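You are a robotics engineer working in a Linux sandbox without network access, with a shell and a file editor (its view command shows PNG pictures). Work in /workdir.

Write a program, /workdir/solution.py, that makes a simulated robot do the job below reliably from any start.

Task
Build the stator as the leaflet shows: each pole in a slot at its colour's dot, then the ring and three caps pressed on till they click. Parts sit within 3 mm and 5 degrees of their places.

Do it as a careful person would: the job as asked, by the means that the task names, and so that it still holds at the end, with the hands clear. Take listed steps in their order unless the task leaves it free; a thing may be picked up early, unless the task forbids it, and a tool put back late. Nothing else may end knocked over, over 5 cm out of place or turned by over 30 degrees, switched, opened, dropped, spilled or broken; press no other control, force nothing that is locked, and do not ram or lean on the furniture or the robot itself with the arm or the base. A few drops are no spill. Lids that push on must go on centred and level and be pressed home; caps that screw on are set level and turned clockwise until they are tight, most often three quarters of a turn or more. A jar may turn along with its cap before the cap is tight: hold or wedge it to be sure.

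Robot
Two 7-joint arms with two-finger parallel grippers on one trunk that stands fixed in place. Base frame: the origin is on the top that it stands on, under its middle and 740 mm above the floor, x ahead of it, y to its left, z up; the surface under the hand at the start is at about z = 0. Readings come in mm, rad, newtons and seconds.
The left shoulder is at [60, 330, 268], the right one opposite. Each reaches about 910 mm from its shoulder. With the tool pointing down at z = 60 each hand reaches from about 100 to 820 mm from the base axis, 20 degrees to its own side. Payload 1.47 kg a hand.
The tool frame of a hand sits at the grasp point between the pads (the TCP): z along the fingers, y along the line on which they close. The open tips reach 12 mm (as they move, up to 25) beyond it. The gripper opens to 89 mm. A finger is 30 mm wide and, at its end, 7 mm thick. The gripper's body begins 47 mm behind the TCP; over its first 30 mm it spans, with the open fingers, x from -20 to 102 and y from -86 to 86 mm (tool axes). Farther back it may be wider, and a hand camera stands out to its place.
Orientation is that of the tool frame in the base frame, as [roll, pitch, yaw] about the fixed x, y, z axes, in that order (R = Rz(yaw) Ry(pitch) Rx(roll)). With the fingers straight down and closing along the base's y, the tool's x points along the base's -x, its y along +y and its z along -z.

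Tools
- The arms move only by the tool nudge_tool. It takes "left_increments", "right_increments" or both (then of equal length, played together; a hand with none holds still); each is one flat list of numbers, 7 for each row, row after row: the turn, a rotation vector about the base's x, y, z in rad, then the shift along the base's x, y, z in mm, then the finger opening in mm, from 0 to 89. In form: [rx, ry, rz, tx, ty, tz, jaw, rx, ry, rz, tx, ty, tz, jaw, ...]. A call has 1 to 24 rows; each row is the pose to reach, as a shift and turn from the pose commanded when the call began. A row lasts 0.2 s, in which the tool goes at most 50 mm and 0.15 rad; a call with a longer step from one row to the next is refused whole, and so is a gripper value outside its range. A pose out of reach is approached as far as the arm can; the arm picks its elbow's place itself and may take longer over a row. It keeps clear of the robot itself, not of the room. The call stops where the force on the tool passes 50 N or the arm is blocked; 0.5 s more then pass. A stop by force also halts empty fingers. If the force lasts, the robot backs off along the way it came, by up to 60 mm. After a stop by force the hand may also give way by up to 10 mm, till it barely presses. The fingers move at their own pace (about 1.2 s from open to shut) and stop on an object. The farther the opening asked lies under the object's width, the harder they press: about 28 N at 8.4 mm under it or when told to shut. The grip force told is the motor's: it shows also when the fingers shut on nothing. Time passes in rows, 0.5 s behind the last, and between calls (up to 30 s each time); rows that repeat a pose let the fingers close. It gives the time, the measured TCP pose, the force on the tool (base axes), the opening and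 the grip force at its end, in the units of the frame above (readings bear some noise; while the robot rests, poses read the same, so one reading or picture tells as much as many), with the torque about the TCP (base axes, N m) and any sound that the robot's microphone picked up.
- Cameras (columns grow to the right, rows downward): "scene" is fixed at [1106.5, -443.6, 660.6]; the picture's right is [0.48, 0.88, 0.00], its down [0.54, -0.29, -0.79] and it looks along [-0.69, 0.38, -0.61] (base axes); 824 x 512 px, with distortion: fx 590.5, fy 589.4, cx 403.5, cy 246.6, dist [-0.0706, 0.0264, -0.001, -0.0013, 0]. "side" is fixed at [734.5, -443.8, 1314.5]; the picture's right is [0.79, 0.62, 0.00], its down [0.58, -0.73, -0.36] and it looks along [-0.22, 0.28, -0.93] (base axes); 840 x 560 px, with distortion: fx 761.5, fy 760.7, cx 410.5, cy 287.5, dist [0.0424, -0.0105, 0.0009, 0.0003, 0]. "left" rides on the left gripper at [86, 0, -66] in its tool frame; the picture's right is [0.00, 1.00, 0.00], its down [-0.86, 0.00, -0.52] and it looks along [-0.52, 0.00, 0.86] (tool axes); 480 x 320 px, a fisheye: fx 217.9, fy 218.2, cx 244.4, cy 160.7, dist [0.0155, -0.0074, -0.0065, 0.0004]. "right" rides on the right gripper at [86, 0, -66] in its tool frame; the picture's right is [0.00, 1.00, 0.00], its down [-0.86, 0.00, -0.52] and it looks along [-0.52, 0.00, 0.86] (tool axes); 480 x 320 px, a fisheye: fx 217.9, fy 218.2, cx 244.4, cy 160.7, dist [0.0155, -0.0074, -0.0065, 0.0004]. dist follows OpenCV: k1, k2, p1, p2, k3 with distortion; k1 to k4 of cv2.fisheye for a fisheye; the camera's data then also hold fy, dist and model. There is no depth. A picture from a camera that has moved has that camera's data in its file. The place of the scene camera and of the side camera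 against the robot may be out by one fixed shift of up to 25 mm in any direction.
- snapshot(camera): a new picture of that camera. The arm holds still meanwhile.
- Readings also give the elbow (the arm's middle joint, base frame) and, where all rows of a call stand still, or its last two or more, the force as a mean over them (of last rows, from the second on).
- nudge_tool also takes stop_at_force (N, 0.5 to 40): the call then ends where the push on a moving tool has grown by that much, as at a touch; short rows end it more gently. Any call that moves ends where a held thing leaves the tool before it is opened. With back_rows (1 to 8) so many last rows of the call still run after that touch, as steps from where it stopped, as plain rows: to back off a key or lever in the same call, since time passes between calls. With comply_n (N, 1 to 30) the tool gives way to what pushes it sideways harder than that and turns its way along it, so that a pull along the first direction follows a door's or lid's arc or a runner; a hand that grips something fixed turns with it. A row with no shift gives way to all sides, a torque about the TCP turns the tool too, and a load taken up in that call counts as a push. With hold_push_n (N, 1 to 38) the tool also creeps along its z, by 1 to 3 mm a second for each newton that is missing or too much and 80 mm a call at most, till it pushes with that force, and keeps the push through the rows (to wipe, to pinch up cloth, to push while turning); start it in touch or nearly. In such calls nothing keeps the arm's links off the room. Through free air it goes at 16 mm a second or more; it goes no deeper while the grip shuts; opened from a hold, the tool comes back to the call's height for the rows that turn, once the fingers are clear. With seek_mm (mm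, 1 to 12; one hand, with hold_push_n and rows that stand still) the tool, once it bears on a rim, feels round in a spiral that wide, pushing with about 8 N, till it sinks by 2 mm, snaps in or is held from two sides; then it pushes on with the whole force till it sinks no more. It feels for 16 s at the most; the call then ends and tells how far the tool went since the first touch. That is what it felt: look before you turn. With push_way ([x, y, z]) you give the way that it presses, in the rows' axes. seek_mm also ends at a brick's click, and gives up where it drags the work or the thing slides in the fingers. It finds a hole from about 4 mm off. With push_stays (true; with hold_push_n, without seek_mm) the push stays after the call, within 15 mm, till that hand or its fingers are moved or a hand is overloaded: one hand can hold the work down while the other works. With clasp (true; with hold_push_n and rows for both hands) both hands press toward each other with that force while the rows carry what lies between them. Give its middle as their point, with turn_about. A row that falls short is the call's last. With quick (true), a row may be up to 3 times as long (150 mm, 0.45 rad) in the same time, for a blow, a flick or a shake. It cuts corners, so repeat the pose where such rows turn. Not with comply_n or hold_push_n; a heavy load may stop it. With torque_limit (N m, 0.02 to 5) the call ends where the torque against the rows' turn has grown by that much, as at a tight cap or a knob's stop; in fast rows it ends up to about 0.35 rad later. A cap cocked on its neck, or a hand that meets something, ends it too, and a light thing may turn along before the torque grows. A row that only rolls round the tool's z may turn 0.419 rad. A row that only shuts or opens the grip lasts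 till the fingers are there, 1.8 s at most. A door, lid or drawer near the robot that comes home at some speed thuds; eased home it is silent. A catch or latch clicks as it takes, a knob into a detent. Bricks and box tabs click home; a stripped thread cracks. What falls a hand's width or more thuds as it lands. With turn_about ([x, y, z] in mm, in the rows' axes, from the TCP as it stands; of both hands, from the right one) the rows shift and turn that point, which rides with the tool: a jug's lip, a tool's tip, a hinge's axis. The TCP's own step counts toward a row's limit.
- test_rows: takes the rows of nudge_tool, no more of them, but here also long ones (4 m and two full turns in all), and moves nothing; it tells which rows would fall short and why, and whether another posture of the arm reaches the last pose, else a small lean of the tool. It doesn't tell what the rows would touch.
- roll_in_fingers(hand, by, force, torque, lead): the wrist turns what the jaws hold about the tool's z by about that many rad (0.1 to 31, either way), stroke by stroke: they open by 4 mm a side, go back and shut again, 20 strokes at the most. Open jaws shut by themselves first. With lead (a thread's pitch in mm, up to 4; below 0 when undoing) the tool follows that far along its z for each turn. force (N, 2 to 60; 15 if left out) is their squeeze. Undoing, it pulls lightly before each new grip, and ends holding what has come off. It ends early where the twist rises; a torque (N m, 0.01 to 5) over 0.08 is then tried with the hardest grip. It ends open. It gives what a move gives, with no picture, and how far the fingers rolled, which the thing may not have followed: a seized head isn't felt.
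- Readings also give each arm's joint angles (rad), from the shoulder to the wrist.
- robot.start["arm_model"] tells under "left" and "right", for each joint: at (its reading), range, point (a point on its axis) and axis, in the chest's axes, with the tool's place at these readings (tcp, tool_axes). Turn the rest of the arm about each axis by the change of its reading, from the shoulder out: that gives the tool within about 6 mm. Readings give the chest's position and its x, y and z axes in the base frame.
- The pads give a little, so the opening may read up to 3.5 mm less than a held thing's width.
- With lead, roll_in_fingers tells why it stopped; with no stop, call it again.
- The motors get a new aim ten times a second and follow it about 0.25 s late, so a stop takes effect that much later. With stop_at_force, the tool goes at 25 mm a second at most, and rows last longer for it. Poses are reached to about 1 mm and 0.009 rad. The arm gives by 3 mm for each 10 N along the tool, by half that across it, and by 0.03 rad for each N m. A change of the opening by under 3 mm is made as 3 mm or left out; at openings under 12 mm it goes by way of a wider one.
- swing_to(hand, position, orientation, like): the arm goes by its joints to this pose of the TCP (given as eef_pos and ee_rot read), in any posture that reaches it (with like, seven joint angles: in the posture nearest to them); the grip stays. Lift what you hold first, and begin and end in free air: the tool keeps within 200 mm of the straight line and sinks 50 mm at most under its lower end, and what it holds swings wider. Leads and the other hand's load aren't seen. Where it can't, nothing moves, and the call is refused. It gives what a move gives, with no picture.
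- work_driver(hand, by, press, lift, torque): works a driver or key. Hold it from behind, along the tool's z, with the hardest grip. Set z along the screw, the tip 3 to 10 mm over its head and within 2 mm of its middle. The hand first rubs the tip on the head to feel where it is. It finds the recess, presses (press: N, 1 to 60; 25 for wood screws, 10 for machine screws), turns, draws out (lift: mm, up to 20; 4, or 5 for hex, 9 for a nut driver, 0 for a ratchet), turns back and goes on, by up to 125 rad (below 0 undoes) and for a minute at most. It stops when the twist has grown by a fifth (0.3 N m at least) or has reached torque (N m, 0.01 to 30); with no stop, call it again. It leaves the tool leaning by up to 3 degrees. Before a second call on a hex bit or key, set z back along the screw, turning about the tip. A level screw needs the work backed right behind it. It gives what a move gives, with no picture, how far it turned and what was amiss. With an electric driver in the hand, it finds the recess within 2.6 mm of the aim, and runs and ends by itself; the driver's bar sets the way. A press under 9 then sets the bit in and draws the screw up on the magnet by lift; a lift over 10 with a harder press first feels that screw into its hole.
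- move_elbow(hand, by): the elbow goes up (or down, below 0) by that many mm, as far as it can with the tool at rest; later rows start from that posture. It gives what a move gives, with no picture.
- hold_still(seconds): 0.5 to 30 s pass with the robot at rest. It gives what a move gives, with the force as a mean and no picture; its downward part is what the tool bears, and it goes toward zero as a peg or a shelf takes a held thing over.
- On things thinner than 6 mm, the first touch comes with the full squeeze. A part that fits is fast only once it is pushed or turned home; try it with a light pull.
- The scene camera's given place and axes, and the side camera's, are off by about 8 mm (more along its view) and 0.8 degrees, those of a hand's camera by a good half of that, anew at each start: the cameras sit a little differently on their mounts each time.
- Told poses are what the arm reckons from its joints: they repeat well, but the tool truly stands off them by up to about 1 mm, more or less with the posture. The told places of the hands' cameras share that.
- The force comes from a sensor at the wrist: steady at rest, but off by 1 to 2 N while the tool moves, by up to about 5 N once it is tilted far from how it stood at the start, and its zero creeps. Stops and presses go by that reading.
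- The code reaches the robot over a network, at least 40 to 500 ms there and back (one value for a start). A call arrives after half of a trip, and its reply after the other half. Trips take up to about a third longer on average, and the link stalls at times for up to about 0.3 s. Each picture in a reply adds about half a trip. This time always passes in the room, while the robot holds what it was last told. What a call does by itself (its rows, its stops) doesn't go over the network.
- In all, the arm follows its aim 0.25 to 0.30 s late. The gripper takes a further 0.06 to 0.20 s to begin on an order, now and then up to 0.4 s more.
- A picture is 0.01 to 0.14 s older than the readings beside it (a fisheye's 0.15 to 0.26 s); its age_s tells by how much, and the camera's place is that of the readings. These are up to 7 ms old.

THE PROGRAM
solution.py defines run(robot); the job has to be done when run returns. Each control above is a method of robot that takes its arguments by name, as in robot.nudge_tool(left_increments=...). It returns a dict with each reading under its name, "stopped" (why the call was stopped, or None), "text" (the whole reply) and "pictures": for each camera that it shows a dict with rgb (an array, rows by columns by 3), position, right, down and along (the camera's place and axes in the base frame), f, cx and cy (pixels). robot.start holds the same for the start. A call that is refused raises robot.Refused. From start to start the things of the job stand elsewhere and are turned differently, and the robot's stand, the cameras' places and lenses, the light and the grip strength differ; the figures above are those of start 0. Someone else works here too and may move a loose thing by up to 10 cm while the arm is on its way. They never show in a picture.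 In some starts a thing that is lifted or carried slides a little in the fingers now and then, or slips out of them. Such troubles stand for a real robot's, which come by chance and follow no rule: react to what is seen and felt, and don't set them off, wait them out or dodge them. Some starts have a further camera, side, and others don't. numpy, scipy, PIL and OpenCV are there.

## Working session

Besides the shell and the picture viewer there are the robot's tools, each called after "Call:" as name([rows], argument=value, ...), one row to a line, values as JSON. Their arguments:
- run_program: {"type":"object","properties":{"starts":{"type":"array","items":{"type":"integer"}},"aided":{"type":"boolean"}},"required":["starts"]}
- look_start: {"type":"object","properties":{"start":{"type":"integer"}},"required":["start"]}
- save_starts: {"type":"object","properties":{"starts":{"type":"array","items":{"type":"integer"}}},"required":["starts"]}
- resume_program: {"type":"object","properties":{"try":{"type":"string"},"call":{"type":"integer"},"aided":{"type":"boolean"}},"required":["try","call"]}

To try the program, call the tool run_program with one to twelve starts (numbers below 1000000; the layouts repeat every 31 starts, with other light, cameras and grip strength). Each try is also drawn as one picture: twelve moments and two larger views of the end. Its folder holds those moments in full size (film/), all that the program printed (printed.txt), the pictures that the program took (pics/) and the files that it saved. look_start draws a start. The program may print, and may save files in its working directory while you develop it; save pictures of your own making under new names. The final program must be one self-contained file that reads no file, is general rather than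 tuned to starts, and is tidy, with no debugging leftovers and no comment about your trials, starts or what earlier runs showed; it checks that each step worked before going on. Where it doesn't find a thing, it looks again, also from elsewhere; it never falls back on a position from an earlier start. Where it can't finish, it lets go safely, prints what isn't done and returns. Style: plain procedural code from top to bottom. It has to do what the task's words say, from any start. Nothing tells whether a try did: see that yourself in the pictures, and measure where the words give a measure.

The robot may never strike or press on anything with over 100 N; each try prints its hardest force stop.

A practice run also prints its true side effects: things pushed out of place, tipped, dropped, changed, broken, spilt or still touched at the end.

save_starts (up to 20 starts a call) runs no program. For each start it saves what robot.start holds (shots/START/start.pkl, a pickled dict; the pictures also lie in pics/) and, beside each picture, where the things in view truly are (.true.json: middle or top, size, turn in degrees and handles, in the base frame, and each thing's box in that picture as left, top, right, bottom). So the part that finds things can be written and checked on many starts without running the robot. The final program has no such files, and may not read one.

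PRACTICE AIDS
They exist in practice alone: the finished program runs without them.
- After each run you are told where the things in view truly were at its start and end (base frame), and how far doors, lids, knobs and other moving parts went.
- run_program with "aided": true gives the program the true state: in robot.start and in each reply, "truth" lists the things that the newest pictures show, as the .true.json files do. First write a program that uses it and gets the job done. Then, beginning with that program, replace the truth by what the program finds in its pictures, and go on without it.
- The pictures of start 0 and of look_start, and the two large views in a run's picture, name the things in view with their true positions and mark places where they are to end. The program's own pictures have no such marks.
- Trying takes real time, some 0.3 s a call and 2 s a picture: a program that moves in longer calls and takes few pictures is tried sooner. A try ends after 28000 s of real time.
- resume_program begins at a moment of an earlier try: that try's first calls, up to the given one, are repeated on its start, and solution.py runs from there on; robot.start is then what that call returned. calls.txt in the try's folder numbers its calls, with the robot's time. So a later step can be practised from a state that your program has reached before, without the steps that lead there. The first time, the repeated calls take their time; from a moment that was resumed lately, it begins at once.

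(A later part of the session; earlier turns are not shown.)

```bash
cd /workdir; cat src/60_vision.py src/70_carrier.py
```

```text
# ---------------------------------------------------------------- seeing

def lens_mask(cam):
    """Pixels inside the lens's picture circle."""
    lit = cv2.findNonZero(cv2.morphologyEx(np.uint8(cam.rgb.max(2) > 12), cv2.MORPH_OPEN, disc(1)))
    return cv2.erode(cv2.fillConvexPoly(np.zeros(cam.rgb.shape[:2], np.uint8), cv2.convexHull(lit), 1), disc(2)) > 0


def covered_by(cam, bodies):
    """Pixels that small convex bodies, given by their corners, cover."""
    mask = np.zeros(cam.rgb.shape[:2], np.uint8)
    for corners in bodies:
        pixels = project(cam, corners)
        if (pixels[:, 0] > -1000).any():
            cv2.fillConvexPoly(mask, cv2.convexHull(np.int32(np.round(pixels[pixels[:, 0] > -1000]))), 1)
    return mask > 0


def silhouettes(cam, things):
    """Pixels that upright cylinders (x, y, radius, top, bottom) cover."""
    return covered_by(cam, [np.vstack([np.c_[circle(radius, 16, x, y), np.full(16, z)] for z in ends])
                            for x, y, radius, *ends in things])


def finger_mask(cam, p, R, opening):
    """Pixels that the fingers of a tool at p, R cover."""
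    half, tip = opening / 2, tip_reach(opening)
    blocks = ((16, 0, 9, 42, -1), (16, 2, 15, 50, 10), (13, 3, 26, 75, 36), (13, 10, 60, 95, 60))
    return covered_by(cam, [p + np.array([(a, side * (half + b), tip - c) for a in (-x, x) for b in (inner, outer)
                                          for c in (back, front)]) @ R.T
                            for x, inner, outer, back, front in blocks for side in (-1, 1)])


def foot_mask(cam):
    """Pixels that the feet of the mast and of the arms cover."""
    feet = [(x, y, radius, *ends) for x, y, _ in SHOULDER.values() for radius, *ends in ((66, 10, 0), (46, 60, 10))]
    return silhouettes(cam, feet + [(0, 0, 53, 36, 0)])


def arms_mask(cam, hands, margin):
    """Pixels that these arms cover."""
    return covered_by(cam, [ball[:3] + circle(ball[3] + margin, 10) @ axes_towards(cam, ball[:3])[:2]
                            for hand in hands for ball in balls_now(hand)])


def leaflet_mask(cam):
    """Pixels that the leaflet covers."""
    along, up = np.meshgrid(np.linspace(-1, 1, 13) * (LEAFLET_HALF_WIDTH + 3), np.linspace(-3, LEAFLET_HEIGHT / LEAFLET_SLOPE[2], 7))
    board = S.leaflet[0] + (up[..., None] * LEAFLET_SLOPE + along[..., None] * (0, 1, 0)) @ S.leaflet[1].T
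    return covered_by(cam, [board[i:i + 2, k:k + 2].reshape(4, 3) for i in range(6) for k in range(12)])


def take_picture(name):
    """A new picture; `valid` marks the pixels that show the room rather than the robot."""
    if not S.settled:
        rest()
    cam = camera_of(listen(S.robot.snapshot(camera=name))["pictures"][name])
    cam.name, cam.valid = name, lens_mask(cam)
    if name in HANDS:
        cam = remounted(cam, S.mount[name])
        cam.valid &= ~(finger_mask(cam, *tool_pose(name), width(name)) | foot_mask(cam) | arms_mask(cam, [other_hand(name)], 0))
    else:
        cam.valid &= ~arms_mask(cam, HANDS, 15)
    return cam


def colour_masks(rgb):
    """Pixels that look like each of the three colours of the poles and dots."""
    r, g, b = np.moveaxis(np.log(np.maximum(rgb, 0) + np.float32(8)), -1, 0)
    return {"red": (r - g > 0.38) & (r - b > 0.3) & (g - b < 0.5 * (r - g)),
            "yellow": (g - b > 0.42) & (r - g > -0.1) & (r - g < 0.2 + 0.3 * (g - b)),
            "blue": (b - r > 0.33) & (b - g > 0.15)}


def axes_towards(cam, point):
    along = (point - cam.origin) / norm(point - cam.origin)
    right = np.cross(cam.axes[1], along)
    return np.array([right / norm(right), np.cross(along, right / norm(right)), along])


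def close_up(cam, point, radius):
    """An undistorted cut-out of the picture round the point, as a camera of its own."""
    distance, axes = norm(point - cam.origin), axes_towards(cam, point)
    focal = max(cam.focal[0], 24 * distance / radius)
    half = int(focal * radius / distance) + 2
    u, v = np.meshgrid(*[np.arange(-half, half + 1) / focal] * 2)
    points = cam.origin + np.stack([u, v, np.ones_like(u)], -1) @ axes
    layers = look_up(cam, np.float32(np.dstack([cam.rgb, cam.valid])), points)
    return SimpleNamespace(origin=cam.origin, axes=axes, focal=focal, half=half, pixel=distance / focal,
                           rgb=cv2.GaussianBlur(layers[..., :3], (0, 0), 0.5), valid=layers[..., 3] > 0.99)


def draw(view, shape, p, R, zoom=1):
    """An image of face numbers, 0 where the part is not, enlarged by `zoom`."""
    eye = (view.origin - p) @ R
    seen = (shape.corners - eye) @ R.T @ view.axes.T
    pixels = np.int32(16 * ((seen[:, :2] / seen[:, 2:] * view.focal + view.half + 0.5) * zoom - 0.5))
    facing = ((eye - shape.corners[shape.cuts[:-1]]) * shape.normals).sum(1) > 0
    nearness = -abs(np.clip(eye[shape.stack_axis], *shape.spans.T) - eye[shape.stack_axis])
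    image = np.zeros(((2 * view.half + 1) * zoom,) * 2, np.uint8)
    for k in np.argsort(nearness, kind="stable"):
        if facing[k]:
            cv2.fillConvexPoly(image, pixels[shape.cuts[k]:shape.cuts[k + 1]], int(k) + 1, shift=4)
    return image


def fill_in(image, known):
    """The image where it is known, smoothly carried on over the rest."""
    weight = np.float32(known)[..., None]
    total = sum(share * cv2.GaussianBlur(np.dstack([image * weight, weight]), (0, 0), sigma)
                for sigma, share in ((1.5, 1), (4, 1e-2), (15, 1e-4)))
    return total[..., :3] / (total[..., 3:] + 1e-12)


def refine_pose(view, kind, shape, p, R, freedom, unknown=None, rounds=6):
    """Moves the part till its drawing, each face in a colour of its own, fits the picture.

    The rows of `freedom` are the shifts and turns (six numbers) by which the pose may be off.
    `unknown` marks the pixels that need not be background; without it, these are the part's own.
    """
    zoom, size = 3, view.rgb.shape[1::-1]
    x, count = np.zeros(len(freedom)), len(shape.materials)
    steps = 0.5 * view.pixel / (norm(freedom[:, :3]) + 0.7 * shape.radius * norm(freedom[:, 3:]))
    colours = np.zeros((count, 3), np.float32)

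    def pose(x):
        return p + x @ freedom[:, :3], rot(x @ freedom[:, 3:]) @ R

    def paint(faces):
        fine = np.take(np.c_[colours, np.float32(np.arange(count) > 0)], faces, 0)
        coarse = cv2.resize(fine, size, interpolation=cv2.INTER_AREA)
        return cv2.GaussianBlur(coarse[..., :3] + (1 - coarse[..., 3:]) * behind, (0, 0), 0.85)

    for turn in range(rounds + 1):
        faces = draw(view, shape, *pose(x), zoom)
        part = faces[1::zoom, 1::zoom] > 0
        if turn == 0 or unknown is None:
            behind = fill_in(view.rgb, view.valid & ~(cv2.dilate(np.uint8(part), disc(2)) > 0 if unknown is None else unknown))
        areas = np.bincount(faces.ravel(), minlength=count)
        for again in range(2):
            left = view.rgb - paint(faces) if turn or again else view.rgb
            left = cv2.resize(left, faces.shape[::-1], interpolation=cv2.INTER_NEAREST).reshape(-1, 3)
            colours[1:] += (np.array([np.bincount(faces.ravel(), c, count) for c in left.T]) / np.maximum(areas, 1)).T[1:]
        miss = (view.rgb - paint(faces)) * view.valid[..., None]
        scale = 10 + 0.2 * view.rgb.mean()
        weight = 1 / (1 + (norm(miss) / scale) ** 2)
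        if turn < rounds:
            slopes = np.array([paint(draw(view, shape, *pose(x + d), zoom)) - paint(draw(view, shape, *pose(x - d), zoom))
                               for d in np.diag(steps)]) * view.valid[..., None] / (2 * steps[:, None, None, None])
            weighted = (slopes * weight[..., None]).reshape(len(x), -1) / (2 * scale) ** 2
            change = np.linalg.solve(weighted @ slopes.reshape(len(x), -1).T + np.eye(len(x)), weighted @ miss.ravel() - x)
            x += np.clip(1.5 * change, -3 * steps, 3 * steps)

    # Small marks tell apart the poses that look alike: a pole's pins, the ring's arrow, a cap's bore.
    marks = [np.clip(norm(np.log((abs(colours[k]) + 10) / (abs(colours[ground]) + 10))) / 0.25 - 1, -1, 1)
             for k, ground in shape.marks if areas[k] > 2 * zoom ** 2]
    counted = (part if unknown is None else part | unknown) & view.valid
    materials = shape.materials[faces[1::zoom, 1::zoom]]
    scores = np.take_along_axis(material_scores(view, kind), materials[..., None], 2)
    main = (materials == shape.materials[1]) & view.valid
    p, R = pose(x)
    return SimpleNamespace(kind=kind, p=p, R=R, marked=np.mean(marks) if marks else 0.0,
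                           misfit=(1 - weight)[counted].sum() * (view.pixel / shape.radius) ** 2 / 2,
                           likeness=scores[part].sum() / max(part.sum(), 1), coloured=scores[main].sum() / max(main.sum(), 1))


def material_scores(view, kind):
    """For each material, how strongly each pixel speaks for it against the mat."""
    mat, masks = mat_mask(view.rgb), colour_masks(view.rgb)
    light = view.rgb.mean(2) / (np.median(view.rgb[mat].mean(1)) if mat.any() else 70)
    own = masks.get(kind, np.zeros_like(mat))
    pale = (light > 1.0) & ~(masks["red"] | masks["yellow"] | masks["blue"])
    scores = {"plastic": np.select([own, mat], [1.5, -1.5], 0.0), "steel": np.select([own, mat], [-0.7, -0.3], 1.0),
              "coil": np.select([own, mat], [-0.3, -0.7], 1.0), "black": np.select([mat, light < 1], [-1.0, 1.0], 0.2),
              "brass": np.select([masks["yellow"], mat], [3.0, -1.0], 0.5),
              "white": np.select([mat, pale], [-0.7, 3.0 if kind == "ring" else 1.5], 0.3),
              "hole": np.select([mat, pale], [0.0, 0.0], 1.0)}
    return np.float32(np.dstack([scores[name] for name in MATERIALS]) * view.valid[..., None])


def turn_between(kind, a, b):
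    """The angle between two sets of axes of a part; a cap's turn about its own axis does not count."""
    return np.arccos(np.clip(a[:, 2] @ b[:, 2], -1, 1)) if kind == "cap" else norm(rotvec(a @ b.T))


def doubt(fit):
    return fit.misfit - 0.1 * fit.marked - 0.2 * fit.likeness - 0.02 * fit.R[2, 2]


MAT_ROUND = {**dict.fromkeys(SHAPES, 0.45), "cap": 0.75}  # the least share of mat round a part that lies in the open
ON_THE_LEVEL = np.array([(8, 0, 0, 0, 0, 0), (0, 8, 0, 0, 0, 0), (0, 0, 0, 0, 0, 0.3)])


def mat_round(cam, mat, valid, kind, p):
    """The share of mat in what shows round a part at p."""
    points = p + circle(SHAPES[kind].radius + 10, 24)[None] @ axes_towards(cam, p)[:2]
    on_mat, seen = look_up(cam, np.float32(np.dstack([mat & valid, valid])), points).sum((0, 1))
    return on_mat / max(seen, 1)


def match_part(cam, kind, spot, like=None, slack=18.0):
    """Tries the part near the spot in all the ways it can rest, or in those close to the axes `like`; gives the best fit."""
    shape = SHAPES[kind]
    cam = SimpleNamespace(**{**vars(cam), "valid": cam.valid & ~leaflet_mask(cam)})
    view = close_up(cam, at_height(spot, 0.6 * shape.radius), shape.radius + slack)
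    scores, margin = material_scores(view, kind), int(slack / view.pixel)
    guesses = []
    for rest, down in enumerate(shape.rests):
        for yaw in np.radians(np.arange(0, 1 if shape is CAP and down[2] else 360, 10)):
            p, R = resting(shape, down, spot, yaw)
            if like is not None and turn_between(kind, R, like) > 0.3:
                continue
            materials = shape.materials[draw(view, shape, p, R, 3)[1::3, 1::3]][margin:-margin, margin:-margin]
            fit = sum(cv2.matchTemplate(scores[..., m], np.float32(materials == m), cv2.TM_CCORR)
                      for m in set(shape.materials[1:]))
            _, best, _, (u, v) = cv2.minMaxLoc(fit)
            ray = p - view.origin + view.pixel * ((u - margin) * view.axes[0] + (v - margin) * view.axes[1])
            guesses.append((best, rest, yaw, view.origin + ray * (p[2] - view.origin[2]) / ray[2], R))
    guesses.sort(key=lambda guess: -guess[0])
    chosen = []
    for guess in guesses:
        if guess[0] > 0.8 * guesses[0][0] and all(guess[1] != c[1] or abs(wrap(guess[2] - c[2])) > 0.45 for c in chosen):
            chosen.append(guess)
    if not chosen:
        return None
    view = close_up(cam, chosen[0][3], shape.radius + 5)
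    covered = np.any([draw(view, shape, p, R) for *_, p, R in chosen[:7]], 0)
    unknown = cv2.dilate(np.uint8((cv2.dilate(np.uint8(covered), disc(2)) > 0) & ~mat_mask(view.rgb)), disc(1)) > 0
    fits = [refine_pose(view, kind, shape, p, R, ON_THE_LEVEL, unknown) for *_, p, R in chosen[:7]]
    best = min(fits, key=doubt)
    if like is None and shape is POLE:  # end for end, a pole looks much the same
        best = min(best, refine_pose(view, kind, shape, best.p, best.R * (1, -1, -1), ON_THE_LEVEL, unknown), key=doubt)
    alike = best.likeness > 0.35 and best.coloured > 0.5 and best.misfit < 0.75
    return best if alike and mat_round(cam, mat_mask(cam.rgb), cam.valid, kind, best.p) > 0.6 * MAT_ROUND[kind] else None


def off_carrier(p):
    return norm((p - S.centre)[:2]) > PLATE[0] + 6


def spot_parts(cam):
    """Kinds and rough places of the patches on the mat that have the colour and the size of a part."""
    rgb = cv2.GaussianBlur(np.float32(cam.rgb), (0, 0), 0.6)
    mat, masks = mat_mask(cam.rgb), colour_masks(rgb)
    light = rgb.mean(2) / fill_in(rgb, mat).mean(2).clip(10)
    tinted = masks["red"] | masks["yellow"] | masks["blue"]
    masks.update(yellow=masks["yellow"] & (light > 0.85), ring=~mat & (light < 0.9), cap=~mat & ~tinted & (light > 1.15))
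    valid = cam.valid & ~leaflet_mask(cam)
    rim = cv2.erode(np.uint8(cam.valid), disc(3), borderValue=0) == 0
    spots = []
    for kind, mask in masks.items():
        height, smallest, largest = {"cap": (11, 7, 23), "ring": (12, 36, 72)}.get(kind, (24, 11, 52))
        mask = cv2.morphologyEx(np.uint8(mask & valid), cv2.MORPH_CLOSE, disc(1 if kind == "cap" else 2))
        _, labels, stats, middles = cv2.connectedComponentsWithStats(mask)
        for label in 1 + np.flatnonzero(stats[1:, 4] > 6):
            p = on_level(cam, middles[label], height)
            distance = norm(p - cam.origin)
            size, length = np.array([np.sqrt(stats[label, 4]), stats[label, 2:4].max()]) * distance / cam.focal[0]
            if not smallest < size < largest or length > 1.7 * largest or cam.origin[2] < 0.25 * distance:
                continue
            if on_grid(S.to_mat, p) > 40 or on_grid(S.to_bins, p) < 10 or not off_carrier(p) or near_robot(p, 60) or on_leaflet(cam, p):
                continue
            share = mat_round(cam, mat, valid, kind, p) / MAT_ROUND[kind]
            crowded = any(norm(np.cross(spot.p - p, axes_towards(cam, p)[2])) < 30 for spot in spots)
            if share > 0.6 and (kind in COLOURS or not crowded):
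                plain = share > 1 and not rim[labels == label].any() and norm((p - S.centre)[:2]) > PLATE[0] + distance / 30
                spots.append(SimpleNamespace(kind=kind, p=p, distance=distance, plain=plain))
    return spots
# ---------------------------------------------------------------- the carrier

def carrier_candidates(cams):
    """Places that look like the carrier's round plate on the mat, the likeliest first."""
    radius = np.hypot(*np.mgrid[-20:21, -20:21]) * CELL
    total = np.zeros(GRID.shape[:2])
    for cam in cams:
        mat = mat_mask(cam.rgb)
        mat, other = np.moveaxis(look_up(cam, np.float32(np.dstack([mat, cam.valid & ~mat])), GRID + PLATE_TOP * UP), -1, 0)
        score = sum(cv2.filter2D(layer, -1, np.float32(area / area.sum()))
                    for layer, area in ((other, radius < 68), (mat, abs(radius - 90) < 9)))
        total += np.maximum(score - 1.5, 0)
    total[near_robot(GRID, 130)] = 0
    places = []
    while total.max() > 0 and len(places) < 4:
        places.append(GRID.reshape(-1, 3)[np.argmax(total)])
        total[norm(GRID - places[-1]) < 100] = 0
    return places


def find_dots(cam, near, reach=190.0):
    """Middles and colours of the whole dots that show on the level of the carrier's plate."""
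    step = 0.5 if reach < 150 else 0.8
    offsets = np.arange(-reach, reach, step)
    level = np.stack(np.meshgrid(near[0] + offsets, near[1] + offsets, [PLATE_TOP], indexing="ij"), -1)[:, :, 0]
    image = look_up(cam, cv2.GaussianBlur(np.float32(cam.rgb), (0, 0), 0.6), level)
    dots, half = [], int(7.5 / step)
    for colour, mask in colour_masks(image).items():
        _, _, stats, middles = cv2.connectedComponentsWithStats(cv2.morphologyEx(np.uint8(mask), cv2.MORPH_OPEN, disc(2)))
        for (column, row), size in zip(np.int32(np.round(middles[1:])), stats[1:, 4] * step ** 2):
            window = np.s_[max(row - half, 0):row + half + 1, max(column - half, 0):column + half + 1]
            if not 30 < size < 110 or image[window].shape[:2] != (2 * half + 1,) * 2:
                continue
            patch, points = image[window], level[window]
            off = norm(points - level[row, column])
            # How much of each pixel is dot: its tint, measured against the grey round the dot.
            grey, inner = np.median(patch[abs(off - 6.2) < 0.5], 0), np.median(patch[off < 2.5], 0)
            tint = inner - grey * (inner @ grey) / (grey @ grey + 1e-6)
            share = np.clip(patch @ tint / (tint @ tint + 1e-6) * 2 - 0.5, 0, 1) * (off < 7)
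            middle = np.tensordot(share, points, 2) / (share.sum() + 1e-6)
            spread = np.linalg.eigvalsh(np.cov(points[..., :2].reshape(-1, 2).T, aweights=share.ravel() + 1e-9))
            pixel = norm(middle - cam.origin) ** 2 / (cam.origin[2] - PLATE_TOP) / cam.focal[0]
            if abs(2 * np.sqrt(spread) - DOT_RADIUS).max() < 0.3 + 0.25 * pixel and np.ptp(2 * np.sqrt(spread)) < 0.15 + 0.25 * pixel:
                dots.append((middle, colour))
    return dots


def slot_angles(yaw):
    return yaw + np.arange(9) * 2 * np.pi / 9


def dots_on_circle(dots):
    """The carrier's middle and a turn that explain the most dots, with the (slot, dot) pairs explained."""
    middles = np.array([middle for middle, _ in dots])
    best = (None, None, [])
    for a in middles:
        for b in middles:
            chord = norm(b - a)
            if 30 < chord < 125:
                centre = (a + b) / 2 + np.cross(UP, b - a) / chord * np.sqrt(DOT_CIRCLE ** 2 - chord ** 2 / 4)
                misses = norm(middles[:, None] - centre - DOT_CIRCLE * heading(slot_angles(azimuth(a - centre))))
                pairs = [(np.argmin(miss), dot) for miss, dot in zip(misses, dots) if miss.min() < 5]
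                if len(pairs) > len(best[2]):
                    best = (centre, azimuth(a - centre), pairs)
    return best


def sight_carrier(cam, reach):
    """The slots whose dots show in the picture and the dots' pixels; notes the carrier's rough pose."""
    dots = find_dots(cam, S.centre, reach)
    centre, yaw, pairs = dots_on_circle(dots) if len(dots) > 1 else (None, None, [])
    if len(pairs) < 3:
        # Two dots will do where they lie as expected.
        centre, yaw = at_height(S.centre, PLATE_TOP), S.yaw
        pairs = [(slot, dot) for slot, angle in enumerate(slot_angles(yaw)) for dot in dots
                 if norm(centre + DOT_CIRCLE * heading(angle) - dot[0]) < 4]
        if len(pairs) < 2 or not S.calibrated:
            return None
    slots = np.array([slot for slot, _ in pairs])
    colours = np.array([COLOURS.index(colour) for _, (_, colour) in pairs])
    # The numbering that goes with the colours seen so far and turns the carrier least.
    unlike = S.dot_colours < S.dot_colours.max(1, keepdims=True)
    first = np.argmin([unlike[(slots - k) % 9, colours].sum() + abs(wrap(angle - S.yaw)) / 10
                       for k, angle in enumerate(slot_angles(yaw))])
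    S.centre, S.yaw, slots = at_height(centre, 0), wrap(slot_angles(yaw)[first]), (slots - first) % 9
    S.dot_colours[slots, colours] += 1
    return slots, project(cam, np.array([middle for _, (middle, _) in pairs]))


def dot_misses(cam, sighting, pose):
    slots, pixels = sighting
    return (project(cam, at_height(pose, PLATE_TOP) + DOT_CIRCLE * heading(slot_angles(pose[2])[slots])) - pixels).ravel() / 0.3


def locate_carrier(cam):
    """Measures the carrier's place and turn from its dots; tells whether they showed."""
    sighting = sight_carrier(cam, 100) or sight_carrier(cam, 220)
    if sighting:
        pose = least_squares(lambda x: dot_misses(cam, sighting, x), [*S.centre[:2], S.yaw], loss="soft_l1").x
        S.centre, S.yaw = at_height(pose, 0), pose[2]
    return bool(sighting)


# How far the tool stands past the spot towards its camera's side, and its tilt; the best views come first.
VIEWS, SIDE_VIEWS = ((0, 0), (60, 0), (-90, 0.7), (130, 0), (220, 0)), ((50, 0), (20, 0), (100, 0))


def viewpoint(hands, spot, height, sides):
    """A hand and a posture for looking down at the spot, from one of the sides if any are given."""
    options = []
    for hand in hands:
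        for yaw in sides or np.radians(np.arange(0, 360, 40)) + S.random.random():
            for rank, (offset, tilt) in enumerate(SIDE_VIEWS if sides else VIEWS):
                q, cost = station(hand, at_height(spot + offset * heading(yaw), height), pointing_down(yaw, tilt), 89)
                options.append((cost + 5 * rank + 2 * S.random.random() + 5 * (hand not in S.calibrated), hand, q))
                if np.isfinite(cost):
                    break
    cost, hand, q = min(options, key=lambda option: option[0])
    if not np.isfinite(cost):
        raise Setback("no hand gets a view of the place")
    return hand, q


def look_at(spot, hands=HANDS, height=HOVER, sides=()):
    hand, q = viewpoint(hands, spot, height, sides)
    if S.jaw[hand] < 60:
        set_jaw(hand, 70)
    travel(hand, q)
    return take_picture(hand)


def calibrate(hand):
    """Finds how the hand's camera sits on its mount, from the dots as seen while the hand rolls and shifts."""
    cams = [look_at(S.centre, [hand], 190)]
    home, (p, R) = joints(hand), S.aim[hand]
    for shift in ((45, 0, 0), (-25, 40, -45), (-25, -40, 0)):
        q = postures(hand, p + shift, R)
        if len(q) and norm(q - home).min() < 0.6 and is_clear(hand, q[np.argmin(norm(q - home))]):
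            move(hand, p + shift)
            cams.append(take_picture(hand))
    move(hand, p)
    for q7 in np.sign(home[6]) * np.array([2.4, 0.8, -0.8, -2.4]):
        q = np.r_[joints(hand)[:6], q7]
        if is_clear(hand, steps_between(joints(hand), q)):
            swing(hand, q)
            cams.append(take_picture(hand))
    views = [(cam, sighting) for cam in cams for sighting in [sight_carrier(cam, 140)] if sighting]
    if len(views) < 4:
        raise Setback("the carrier's dots do not show")

    def misses(x):
        return np.concatenate([dot_misses(remounted(cam, x[:6]), sighting, x[6:]) for cam, sighting in views]
                              + [x[:6] / (5, 5, 5, 0.01, 0.01, 0.01)])

    result = least_squares(misses, np.r_[np.zeros(6), S.centre[:2], S.yaw], loss="soft_l1")
    if np.percentile(abs(result.fun), 80) > 2:
        raise Setback("the views of the carrier do not agree")
    S.mount[hand], S.centre, S.yaw = result.x[:6], at_height(result.x[6:], 0), result.x[8]
    return [remounted(cam, result.x[:6]) for cam, _ in views]


def key_scores(cam):
    """For each slot, how much the side of the shaft that faces it looks like the brass key."""
    brass = np.float32(colour_masks(cv2.GaussianBlur(np.float32(cam.rgb), (0, 0), 0.6))["yellow"])
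    points = np.array([(r, side, z) for r in (9.5, 11) for side in (-1.5, 0, 1.5) for z in (52, 57, 62)])
    return look_up(cam, brass, S.centre + points @ np.swapaxes(rot_z(slot_angles(S.yaw)), 1, 2)).mean(1)
```

```bash
cd /workdir; cat src/80_handling.py src/85_strays.py
```

```text
# ---------------------------------------------------------------- finding the loose parts

def note_parts(cam):
    """Brings the list of loose parts up to date with the picture, and gives what it shows."""
    spots, bare = spot_parts(cam), np.float32(mat_mask(cam.rgb) & cam.valid)
    patch = np.c_[np.vstack([circle(k / 4, 8 * k) for k in range(1, 5)]), np.zeros(80)][None]
    S.loose = [spot for spot in S.loose if norm(spot.p - cam.origin) > 450
               or look_up(cam, bare, spot.p + patch * (15 + 0.03 * spot.distance)).min() < 0.9]
    for spot in spots:
        known = min((other for other in S.loose if other.kind == spot.kind),
                    key=lambda other: norm(other.p - spot.p), default=None)
        if known is None or norm(known.p - spot.p) > 18 + 0.035 * max(spot.distance, known.distance):
            known = SimpleNamespace(**vars(spot), trust=0.0)
            S.loose.append(known)
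        known.trust += min(1, 300 / spot.distance) * (1 if spot.plain else 0.1)
        if spot.distance < known.distance + 50:
            known.p, known.distance = spot.p, spot.distance
    return spots


def best_hint(kind, trust=0.0):
    return max((spot for spot in S.loose if spot.kind == kind and spot.trust > trust), key=lambda spot: spot.trust, default=None)


def forget(kind, p, reach=30.0):
    S.loose = [spot for spot in S.loose if spot.kind != kind or norm((spot.p - p)[:2]) > reach]


def expect(kind, p):
    """Makes this place the first one to look at for such a part."""
    forget(kind, p)
    S.loose.append(SimpleNamespace(kind=kind, p=at_height(p, 15), distance=400.0, trust=100.0))


def search_table(kind):
    """Looks over the mat with the fixed cameras, then from one place after another, till such a part shows."""
    for name in S.fixed_cameras:
        note_parts(take_picture(name))
    places = [p for p in GRID[30::36, 18::36].reshape(-1, 3) if on_grid(S.mat_depth, p) > 20 and 150 < norm(p) < 900]
    for p in sorted(places, key=lambda p: norm(p - S.centre) + 150 * S.random.random()):
        if best_hint(kind, 0.18):
            return
        try:
            note_parts(look_at(p, height=230))
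        except Setback as setback:
            print(f"No look from there: {setback}.")


def cylinder(kind, p):
    """An upright cylinder (x, y, radius, height) round an upright part with its middle at p."""
    return (*p[:2], GIRTH.get(kind, 19), p[2] + HALF_HEIGHT.get(kind, 18))


def obstacles(spots=(), part=None):
    """The stator and the loose parts other than this one."""
    return ([(*S.centre[:2], radius, height) for radius, height in (PLATE, HUB, SHAFT)]
            + [cylinder(kind, seat(kind, index)[0]) for kind, index in S.fitted]
            + [cylinder(spot.kind, at_height(spot.p, HALF_HEIGHT.get(spot.kind, 18))) for spot in spots
               if spot.distance < 400 and norm((spot.p - part.p)[:2]) > (40 if spot.kind == part.kind != "cap" else 12)])


def lies(part):
    return abs(part.R[2, 2]) < 0.7


def sight_part(kind, place, sides=()):
    """Looks at the place from close by and measures the nearest part of this kind; None if none shows."""
    forget(kind, place, 1.0)
    cam = look_at(place, sides=sides)
    spots = note_parts(cam)
    near = [spot.p for spot in spots if spot.kind == kind and norm(spot.p - place) < 130]
    for p in sorted(near, key=lambda p: norm(p - place)) or [place]:
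        part = match_part(cam, kind, p) if off_carrier(p) else None
        if part and off_carrier(part.p) and not on_leaflet(cam, part.p):
            expect(kind, part.p)
            part.things = obstacles(spots, part)
            return part
        forget(kind, p)
    return None


def look_again(part):
    """A second measure of a part that lies on its side or was seen badly."""
    axis = azimuth(part.R[:, 2])
    try:  # which end of a lying part is which shows only from one of them
        again = sight_part(part.kind, part.p, (axis, axis + np.pi) if lies(part) else ())
    except Setback as setback:
        print(f"No second look: {setback}.")
        again = None
    return again if again and (lies(part) or doubt(again) < doubt(part)) else part


def find_part(kind):
    """A measured part of this kind on the mat, or None."""
    searched = False
    for _ in range(12):
        if not best_hint(kind, 0.6) and not (searched and best_hint(kind)):
            search_table(kind)
            searched = True
        if not best_hint(kind):
            break
        part = sight_part(kind, best_hint(kind).p)
        if part:
            return look_again(part) if lies(part) or part.misfit > 0.4 else part
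    return None


# ---------------------------------------------------------------- gripping

def tool_for(hold, p, R):
    """The tool's pose when the part that it holds in this way has the pose p, R."""
    axes = R @ hold.R.T
    return p - axes @ hold.p, axes


def plan_grip(hand, part, R, middle, opening):
    """A grip with tool axes R that has the part's middle at this point of the tool frame."""
    hold = SimpleNamespace(kind=part.kind, p=np.array(middle, float), R=R.T @ part.R)
    q, cost = station(hand, *tool_for(hold, part.p, part.R), opening, part.things)
    return SimpleNamespace(hand=hand, hold=hold, opening=opening, q=q, cost=cost)


def seat(kind, index):
    """Middle and direction of a fitted part."""
    if kind in COLOURS:
        angle = slot_angles(S.yaw)[index]
        return S.centre + POLE_CIRCLE * heading(angle) + POLE_SEAT * UP, angle
    angle = slot_angles(S.yaw)[S.key]
    if kind == "ring":
        return S.centre + RING_SEAT * UP, angle
    angle += STUD_ANGLES[index]
    return S.centre + STUD_CIRCLE * heading(angle) + CAP_SEAT * UP, angle


def plan_fitting(part, places, known=None):
    """The easiest way to take an upright part straight to one of the places, or None."""
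    kind, known, best = part.kind, {} if known is None else known, None
    if kind in COLOURS:  # by the top of the bobbin's two flanges
        ways = [(side * np.pi / 2, (0, -1.15 * side, 37.5), 44, [side * np.pi / 2]) for side in (-1, 1)]
    elif kind == "ring":  # the finger tips must later pass beside its studs
        ways = [(turn, (0, 0, 17.3), 80, [turn]) for turn in np.radians(np.arange(0, 360, 60))]
    else:  # the fingers must pass between the other caps
        ways = [(turn, (0, 0, 21), 36, [0, np.pi]) for turn in np.radians(np.arange(0, 360, 45))]
    for hand in S.calibrated:
        for turn, middle, opening, fitting_turns in ways:
            grip = plan_grip(hand, part, pointing_down(azimuth(part.R[:, 0]) + turn), middle, opening)
            for index in places if grip.cost < EASY else []:
                for fitting_turn in fitting_turns:
                    if (hand, index, fitting_turn) not in known:
                        p, angle = seat(kind, index)
                        known[hand, index, fitting_turn] = station(hand, p + middle[2] * UP, pointing_down(angle + fitting_turn),
                                                                   opening, start=grip.q)[1]
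                    cost = grip.cost + known[hand, index, fitting_turn]
                    if cost < (best.cost if best else 2 * EASY):
                        best = SimpleNamespace(**{**vars(grip), "cost": cost}, index=index, turn=fitting_turn)
    return best


def shut_on_part(hand):
    opening = S.jaw[hand]
    set_jaw(hand, 0)
    if width(hand) < 8:
        set_jaw(hand, opening)
        raise Setback("the fingers shut on nothing")


def pick_up(grip, part):
    """Goes down to the part, measuring it again on the way, and lifts it."""
    hand, hold = grip.hand, grip.hold
    set_jaw(hand, max(grip.opening, 60))
    travel(hand, grip.q)
    S.jaw[hand] = grip.opening
    for going_down, over in ((move, 45), (move_exactly, part.p[2] + tip_reach(grip.opening) - hold.p[2] + 8)):
        seen = match_part(take_picture(hand), part.kind, part.p, like=part.R)
        if seen is None or norm(seen.p - part.p) > 12:
            raise Setback("the part is no longer where it was")
        part = seen
        p, R = tool_for(hold, part.p, part.R)
        going_down(hand, p + over * UP, R)
    aim = S.aim[hand][0] - (tool_pose(hand)[0][2] - p[2]) * UP
    if move(hand, aim, step=4, stop_at_force=5) and tool_pose(hand)[0][2] > p[2] + 2.5:
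        raise Setback("the fingers met something on the way down")
    p, R = tool_pose(hand)
    shut_on_part(hand)
    # The pads centre the part between them; along them it stays where it was.
    middle = (part.p - p) @ R
    S.held[hand] = SimpleNamespace(kind=part.kind, p=np.array([middle[0], hold.p[1], middle[2]]), R=hold.R, width=width(hand))
    forget(part.kind, part.p)
    rise_to(hand, HOVER)


def free_places(things):
    """Open spots on the mat within easy reach, in no particular order."""
    points = GRID[::4, ::4].reshape(-1, 3)
    taken = np.array([thing[:2] for thing in things] + [spot.p[:2] for spot in S.loose])
    good = ((on_grid(S.mat_depth, points) > 45) & (norm(points[:, None, :2] - taken).min(1) > 75) & ~near_robot(points, 180)
            & (norm(points - S.centre) > 150) & (norm(points - S.centre) < 420) & (points[:, 0] > 150))
    return S.random.permutation(points[good])


def plan_setting_down(hand, hold, tilt, places, things, start=None):
    """A pose in which the hand can leave the part on the mat, best one from which it can then be fitted."""
    shape, known, best = SHAPES[hold.kind], {}, SimpleNamespace(cost=np.inf)
    for count, spot in enumerate(free_places(things)[:250]):
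        R = pointing_down(S.random.uniform(-np.pi, np.pi), tilt)
        axes = R @ hold.R
        p = at_height(spot, -(shape.corners @ axes[2]).min()) - R @ hold.p
        q, cost = station(hand, p, R, 70, things, start)
        if cost < best.cost:
            if axes[2, 2] > 0.8:
                left = SimpleNamespace(kind=hold.kind, things=things)
                left.p, left.R = resting(shape, -UP, spot, azimuth(axes[:, 0] + np.cross(axes[:, 1], UP)))
                after = plan_fitting(left, places, known)
                cost += after.cost if after else 3 * EASY + norm(spot - S.centre) / 30
            else:
                cost += norm(spot - (430, 0, 0)) / 30
            if cost < best.cost:
                best = SimpleNamespace(cost=cost, q=q, p=p, R=R, spot=spot)
        if count > 30 and best.cost < EASY * (1 + count / 100):
            break
    return best


def set_down(hand, target):
    """Lowers the held part till it touches the mat, and lets go."""
    hold = S.held[hand]
    if not np.isfinite(target.cost):
        raise Setback("there is no free place for the part")
    travel(hand, target.q)
    move(hand, target.p + 14 * UP, target.R, stop_at_force=8)
    move(hand, target.p - 3 * UP, step=2, stop_at_force=2.5)
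    S.held[hand] = None
    expect(hold.kind, target.spot)
    set_jaw(hand, hold.width + 24)
    rise_to(hand, HOVER)


def clear_hands(places):
    """Leaves both hands empty and above the table; what one still holds goes back on the mat."""
    for hand in HANDS:
        if not S.settled:
            rest()
        hold, (p, R) = S.held[hand], tool_pose(hand)
        if hold and (width(hand) < hold.width - 6 or S.jaw[hand] > 0):
            S.held[hand] = None
            expect(hold.kind, p + R @ hold.p)
            S.stator_looks = 3 * int(norm((p - S.centre)[:2]) < 200)
        rise_to(hand, HOVER)
        if S.held[hand]:
            set_down(hand, plan_setting_down(hand, hold, np.arcsin(R[2, 0]), places, obstacles()))


def deepest_hold(part, R, tilts, opening):
    """Where in the tool frame the part's middle lies deepest between the pads with the fingers touching nothing."""
    shape, axes = SHAPES[part.kind], R.T @ part.R
    along, depth = np.reshape(np.meshgrid(np.arange(-12, 12.1), np.arange(-8, 12.1, 0.5)), (2, -1))
    middles = np.stack([along, 0 * along, tip_reach(0.85 * np.ptp(shape.corners @ axes[1])) - depth], 1)
    score = np.minimum(15 - abs(along), depth) + 0.3 * shape.radius - 3 - 0.02 * abs(along)
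    for tilt, spare in zip(tilts, (1.2, 0.0)):
        height = -(shape.corners @ (pointing_down(0, tilt) @ axes)[2]).min()
        score[15 * abs(np.sin(tilt)) + along * np.sin(tilt) + depth * np.cos(tilt) > height - spare] = 0
    balls = np.array(finger_balls(opening))
    score[(distance_to(part.things, part.p + (balls[:, :3] - middles[:, None]) @ R.T) < balls[:, 3] + 1).any(1)] = 0
    return middles[np.argmax(score)], score.max()


def plan_moving(part, ways, places):
    """The best grip among the ways (the tool's yaw, its tilts at the start and the end) and where to set the part down."""
    grips, best = [], None
    for yaw, tilts in ways:
        R = pointing_down(yaw, tilts[0])
        across = np.ptp(SHAPES[part.kind].corners @ part.R.T @ R[:, 1])
        askew = abs(np.sin(2 * (yaw - ways[0][0]))) * (part.kind in COLOURS or lies(part))
        for play in (24, 10):
            middle, depth = deepest_hold(part, R, tilts, min(across + play, 89))
            for hand in HANDS if depth > 1.5 else []:
                grip = plan_grip(hand, part, R, middle, min(across + play, 89))
                grip.tilt = tilts[1]
                grip.cost += (3 * tilts[0] ** 2 + 10 / depth + 30 / play + 4 * (hand not in S.calibrated) + 6 * askew
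                              + 3 * (part.kind in COLOURS) * abs(grip.hold.R[1, 1]))
                grips.append(grip)
            if depth > 10 and min(grip.cost for grip in grips[-2:]) < EASY:
                break
    for grip in sorted(grips, key=lambda grip: grip.cost)[:4]:
        if grip.cost < 3 * EASY and (best is None or grip.cost + 1.5 * EASY < best[0]):
            target = plan_setting_down(grip.hand, grip.hold, grip.tilt, places, part.things, grip.q)
            if grip.cost + target.cost < (best[0] if best else np.inf):
                best = (grip.cost + target.cost, grip, target)
    return best and best[1:]


def rearrange(part, places):
    """Moves a part that cannot be fitted from where it is to a better place, if it can with a quarter turn towards upright."""
    outwards = min((part.p - shoulder for shoulder in SHOULDER.values()), key=norm)
    first = azimuth(part.R[:, 2] if lies(part) else part.R[:, 0] if part.kind in COLOURS else outwards)
    yaws, plan = first + np.arange(24) * np.pi / 12, None
    if part.R[2, 2] < 0.7:
        # The end on the camera's side rises as the tilt grows.
        rising, sinking = (yaws[:1], yaws[12:13]) if lies(part) else [yaws[::6 if part.kind in COLOURS else 2]] * 2
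        turns = [(-0.26, 0.96), (-0.14, 1.04)]
        plan = plan_moving(part, [(yaw, tilts) for yaw in rising for tilts in turns]
                           + [(yaw, tilts[::-1]) for yaw in sinking for tilts in turns], places)
    for some_yaws, tilts in ((yaws[::2], (0, 0.35, 0.6, 0.87, -0.3)), (yaws, (0.2, 0.75, 1.04, -0.5))):
        plan = plan or plan_moving(part, [(yaw, (tilt, tilt)) for yaw in some_yaws for tilt in tilts], places)
    if plan is None:
        forget(part.kind, part.p)
        raise Setback("no hand can take the part where it lies")
    pick_up(plan[0], part)
    set_down(plan[0].hand, plan[1])
# ---------------------------------------------------------------- parts that have fallen on the stator

def signs_of(cam, kind):
    """How much each pixel speaks for a part of this kind that does not belong to the stator."""
    rgb, mat = cv2.GaussianBlur(np.float32(cam.rgb), (0, 0), 0.6), mat_mask(cam.rgb)
    masks, light = colour_masks(rgb), rgb.mean(2) / np.median(rgb[mat].mean(1))
    plain = ~(mat | masks["red"] | masks["yellow"] | masks["blue"]) & cam.valid
    fitted = [(*cylinder(kind, seat(kind, index)[0]), seat(kind, index)[0][2] - HALF_HEIGHT.get(kind, 18))
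              for other, index in S.fitted if other == kind]
    shaft, poles = (*S.centre[:2], SHAFT[0] + 2, SHAFT[1], HUB[1]), POLE_SEAT + 17
    tops = silhouettes(cam, [(*S.centre[:2], POLE_CIRCLE + 12, poles)])
    if kind == "ring":
        return (plain & (light < 0.75)) * np.where(silhouettes(cam, [(*S.centre[:2], *HUB, poles)]), 0.5, 1.0)
    if kind == "cap":
        weight = np.where(silhouettes(cam, [(*S.centre[:2], *PLATE)]) & ~tops, 0.1, 1.0)
        return (plain & (light > 1.3) & ~silhouettes(cam, fitted + [shaft])) * weight
    dots = [(*(S.centre + DOT_CIRCLE * heading(angle))[:2], DOT_RADIUS + 2.5, PLATE_TOP) for angle in slot_angles(S.yaw)]
    return masks[kind] & cam.valid & ~silhouettes(cam, fitted + dots + [shaft] * (kind == "yellow"))


def find_stray(cams, kind):
    """The point over the carrier where the views agree best on such a part, and how strongly."""
    across = np.arange(-90, 91, 2.5)
    points = S.centre + np.stack(np.meshgrid(across, across, np.arange(15, 90, 4), indexing="ij"), -1).reshape(len(across) ** 2, -1, 3)
    votes = np.mean([np.sqrt(look_up(cam, cv2.GaussianBlur(np.float32(signs_of(cam, kind)), (0, 0), 0.4 * SHAPES[kind].radius), points))
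                     for cam in cams], 0) * (norm((points - S.centre)[..., :2]) < 90)
    return points.reshape(-1, 3)[np.argmax(votes)], votes.max()


def stator_heights(points):
    """Height of the stator's top at the points."""
    outlines = [np.c_[circle(radius, 24), np.full(24, top)] for radius, top in (PLATE, HUB, SHAFT)]
    for kind, index in S.fitted:
        p, angle = seat(kind, index)
        outlines += np.split(p - S.centre + SHAPES[kind].corners @ rot_z(angle).T, SHAPES[kind].cuts[1:-1])
    heights = np.zeros((401, 401), np.float32)
    for outline in sorted(outlines, key=lambda outline: outline[:, 2].max()):
        cv2.fillConvexPoly(heights, np.int32(np.round(outline[:, :2])) + 200, float(outline[:, 2].max()))
    x, y, _ = np.moveaxis(np.int32(np.round(points - S.centre)) + 200, -1, 0)
    return cv2.dilate(heights, disc(1))[y, x]


def plan_pinch(kind, p):
    """A grip from above on a part at p that lies any way, as deep as the stator lets the fingers go and shut."""
    radius, narrowest, openings = {"cap": (8, 8, (40, 30)), "ring": (22, 44, (89, 78))}.get(kind, (18, 16, (68, 56, 46)))
    yaw, along = np.reshape(np.meshgrid(np.radians(np.arange(0, 360, 15)), np.arange(-26, 27, 2)), (2, -1))
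    middles, options = p + along[:, None] * heading(yaw), []
    for opening in openings:
        swept = np.array([(x, side * y, 0) for x in np.linspace(-15.5, 15.5, 12) for side in (-1, 1)
                          for y in np.arange(narrowest / 2, opening / 2 + 10, 2)])
        tips = np.maximum(stator_heights(middles[:, None] + swept @ np.swapaxes(rot_z(yaw), 1, 2)).max(1) + 2, p[2] - 16)
        overlap = radius - np.hypot(np.maximum(abs(along) - 13, 0), np.maximum(tips - p[2] + 3, 0))
        cost = radius - overlap + abs(along) / 6 + (openings[0] - opening) / 4 + 4 * S.random.random(len(yaw))
        options += [(cost[k], at_height(middles[k], tips[k] + 25), pointing_down(yaw[k]), opening) for k in np.argsort(cost)[:20]]
    grips = []
    for cost, place, R, opening in options:
        for hand in S.calibrated:
            q, reach = station(hand, place, R, opening)
            grips.append(SimpleNamespace(cost=cost + reach / 2, hand=hand, q=q, p=place, R=R, opening=opening))
    return min(grips, key=lambda grip: grip.cost)


def clear_stator(kind, places, sure):
    """Looks at the stator from all sides and puts such a part on the mat if one lies on it; `sure` if it is nowhere else."""
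    cams = []
    for yaw in np.radians(np.arange(0, 360, 90)) + S.random.random():
        try:
            cams.append(look_at(S.centre, S.calibrated, sides=(yaw,)))
        except Setback as setback:
            print(f"No look from that side: {setback}.")
            continue
        locate_carrier(cams[-1])
        note_parts(cams[-1])
    if len(cams) < 2:
        raise Setback("the stator cannot be seen")
    p, votes = find_stray(cams, kind)
    if votes < (0.15 if sure else 0.75 if kind == "ring" else 0.3):
        return
    grip = plan_pinch(kind, p)
    hand = grip.hand
    if not np.isfinite(grip.cost):
        raise Setback("no hand reaches the part on the stator")
    set_jaw(hand, grip.opening)
    travel(hand, grip.q)
    move_exactly(hand, at_height(grip.p, 125), grip.R)
    if move(hand, grip.p, step=4, stop_at_force=4):
        move(hand, S.aim[hand][0] + 1.5 * UP)
    shut_on_part(hand)
    at, R = tool_pose(hand)
    S.held[hand] = SimpleNamespace(kind=kind, p=(p - at) @ R, R=R.T, width=width(hand))
    if move(hand, S.aim[hand][0] + 40 * UP, step=3, stop_at_force=5):
        S.held[hand] = None
        set_jaw(hand, grip.opening)
        raise Setback("the part on the stator does not come free")
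    clear_hands(places)
```

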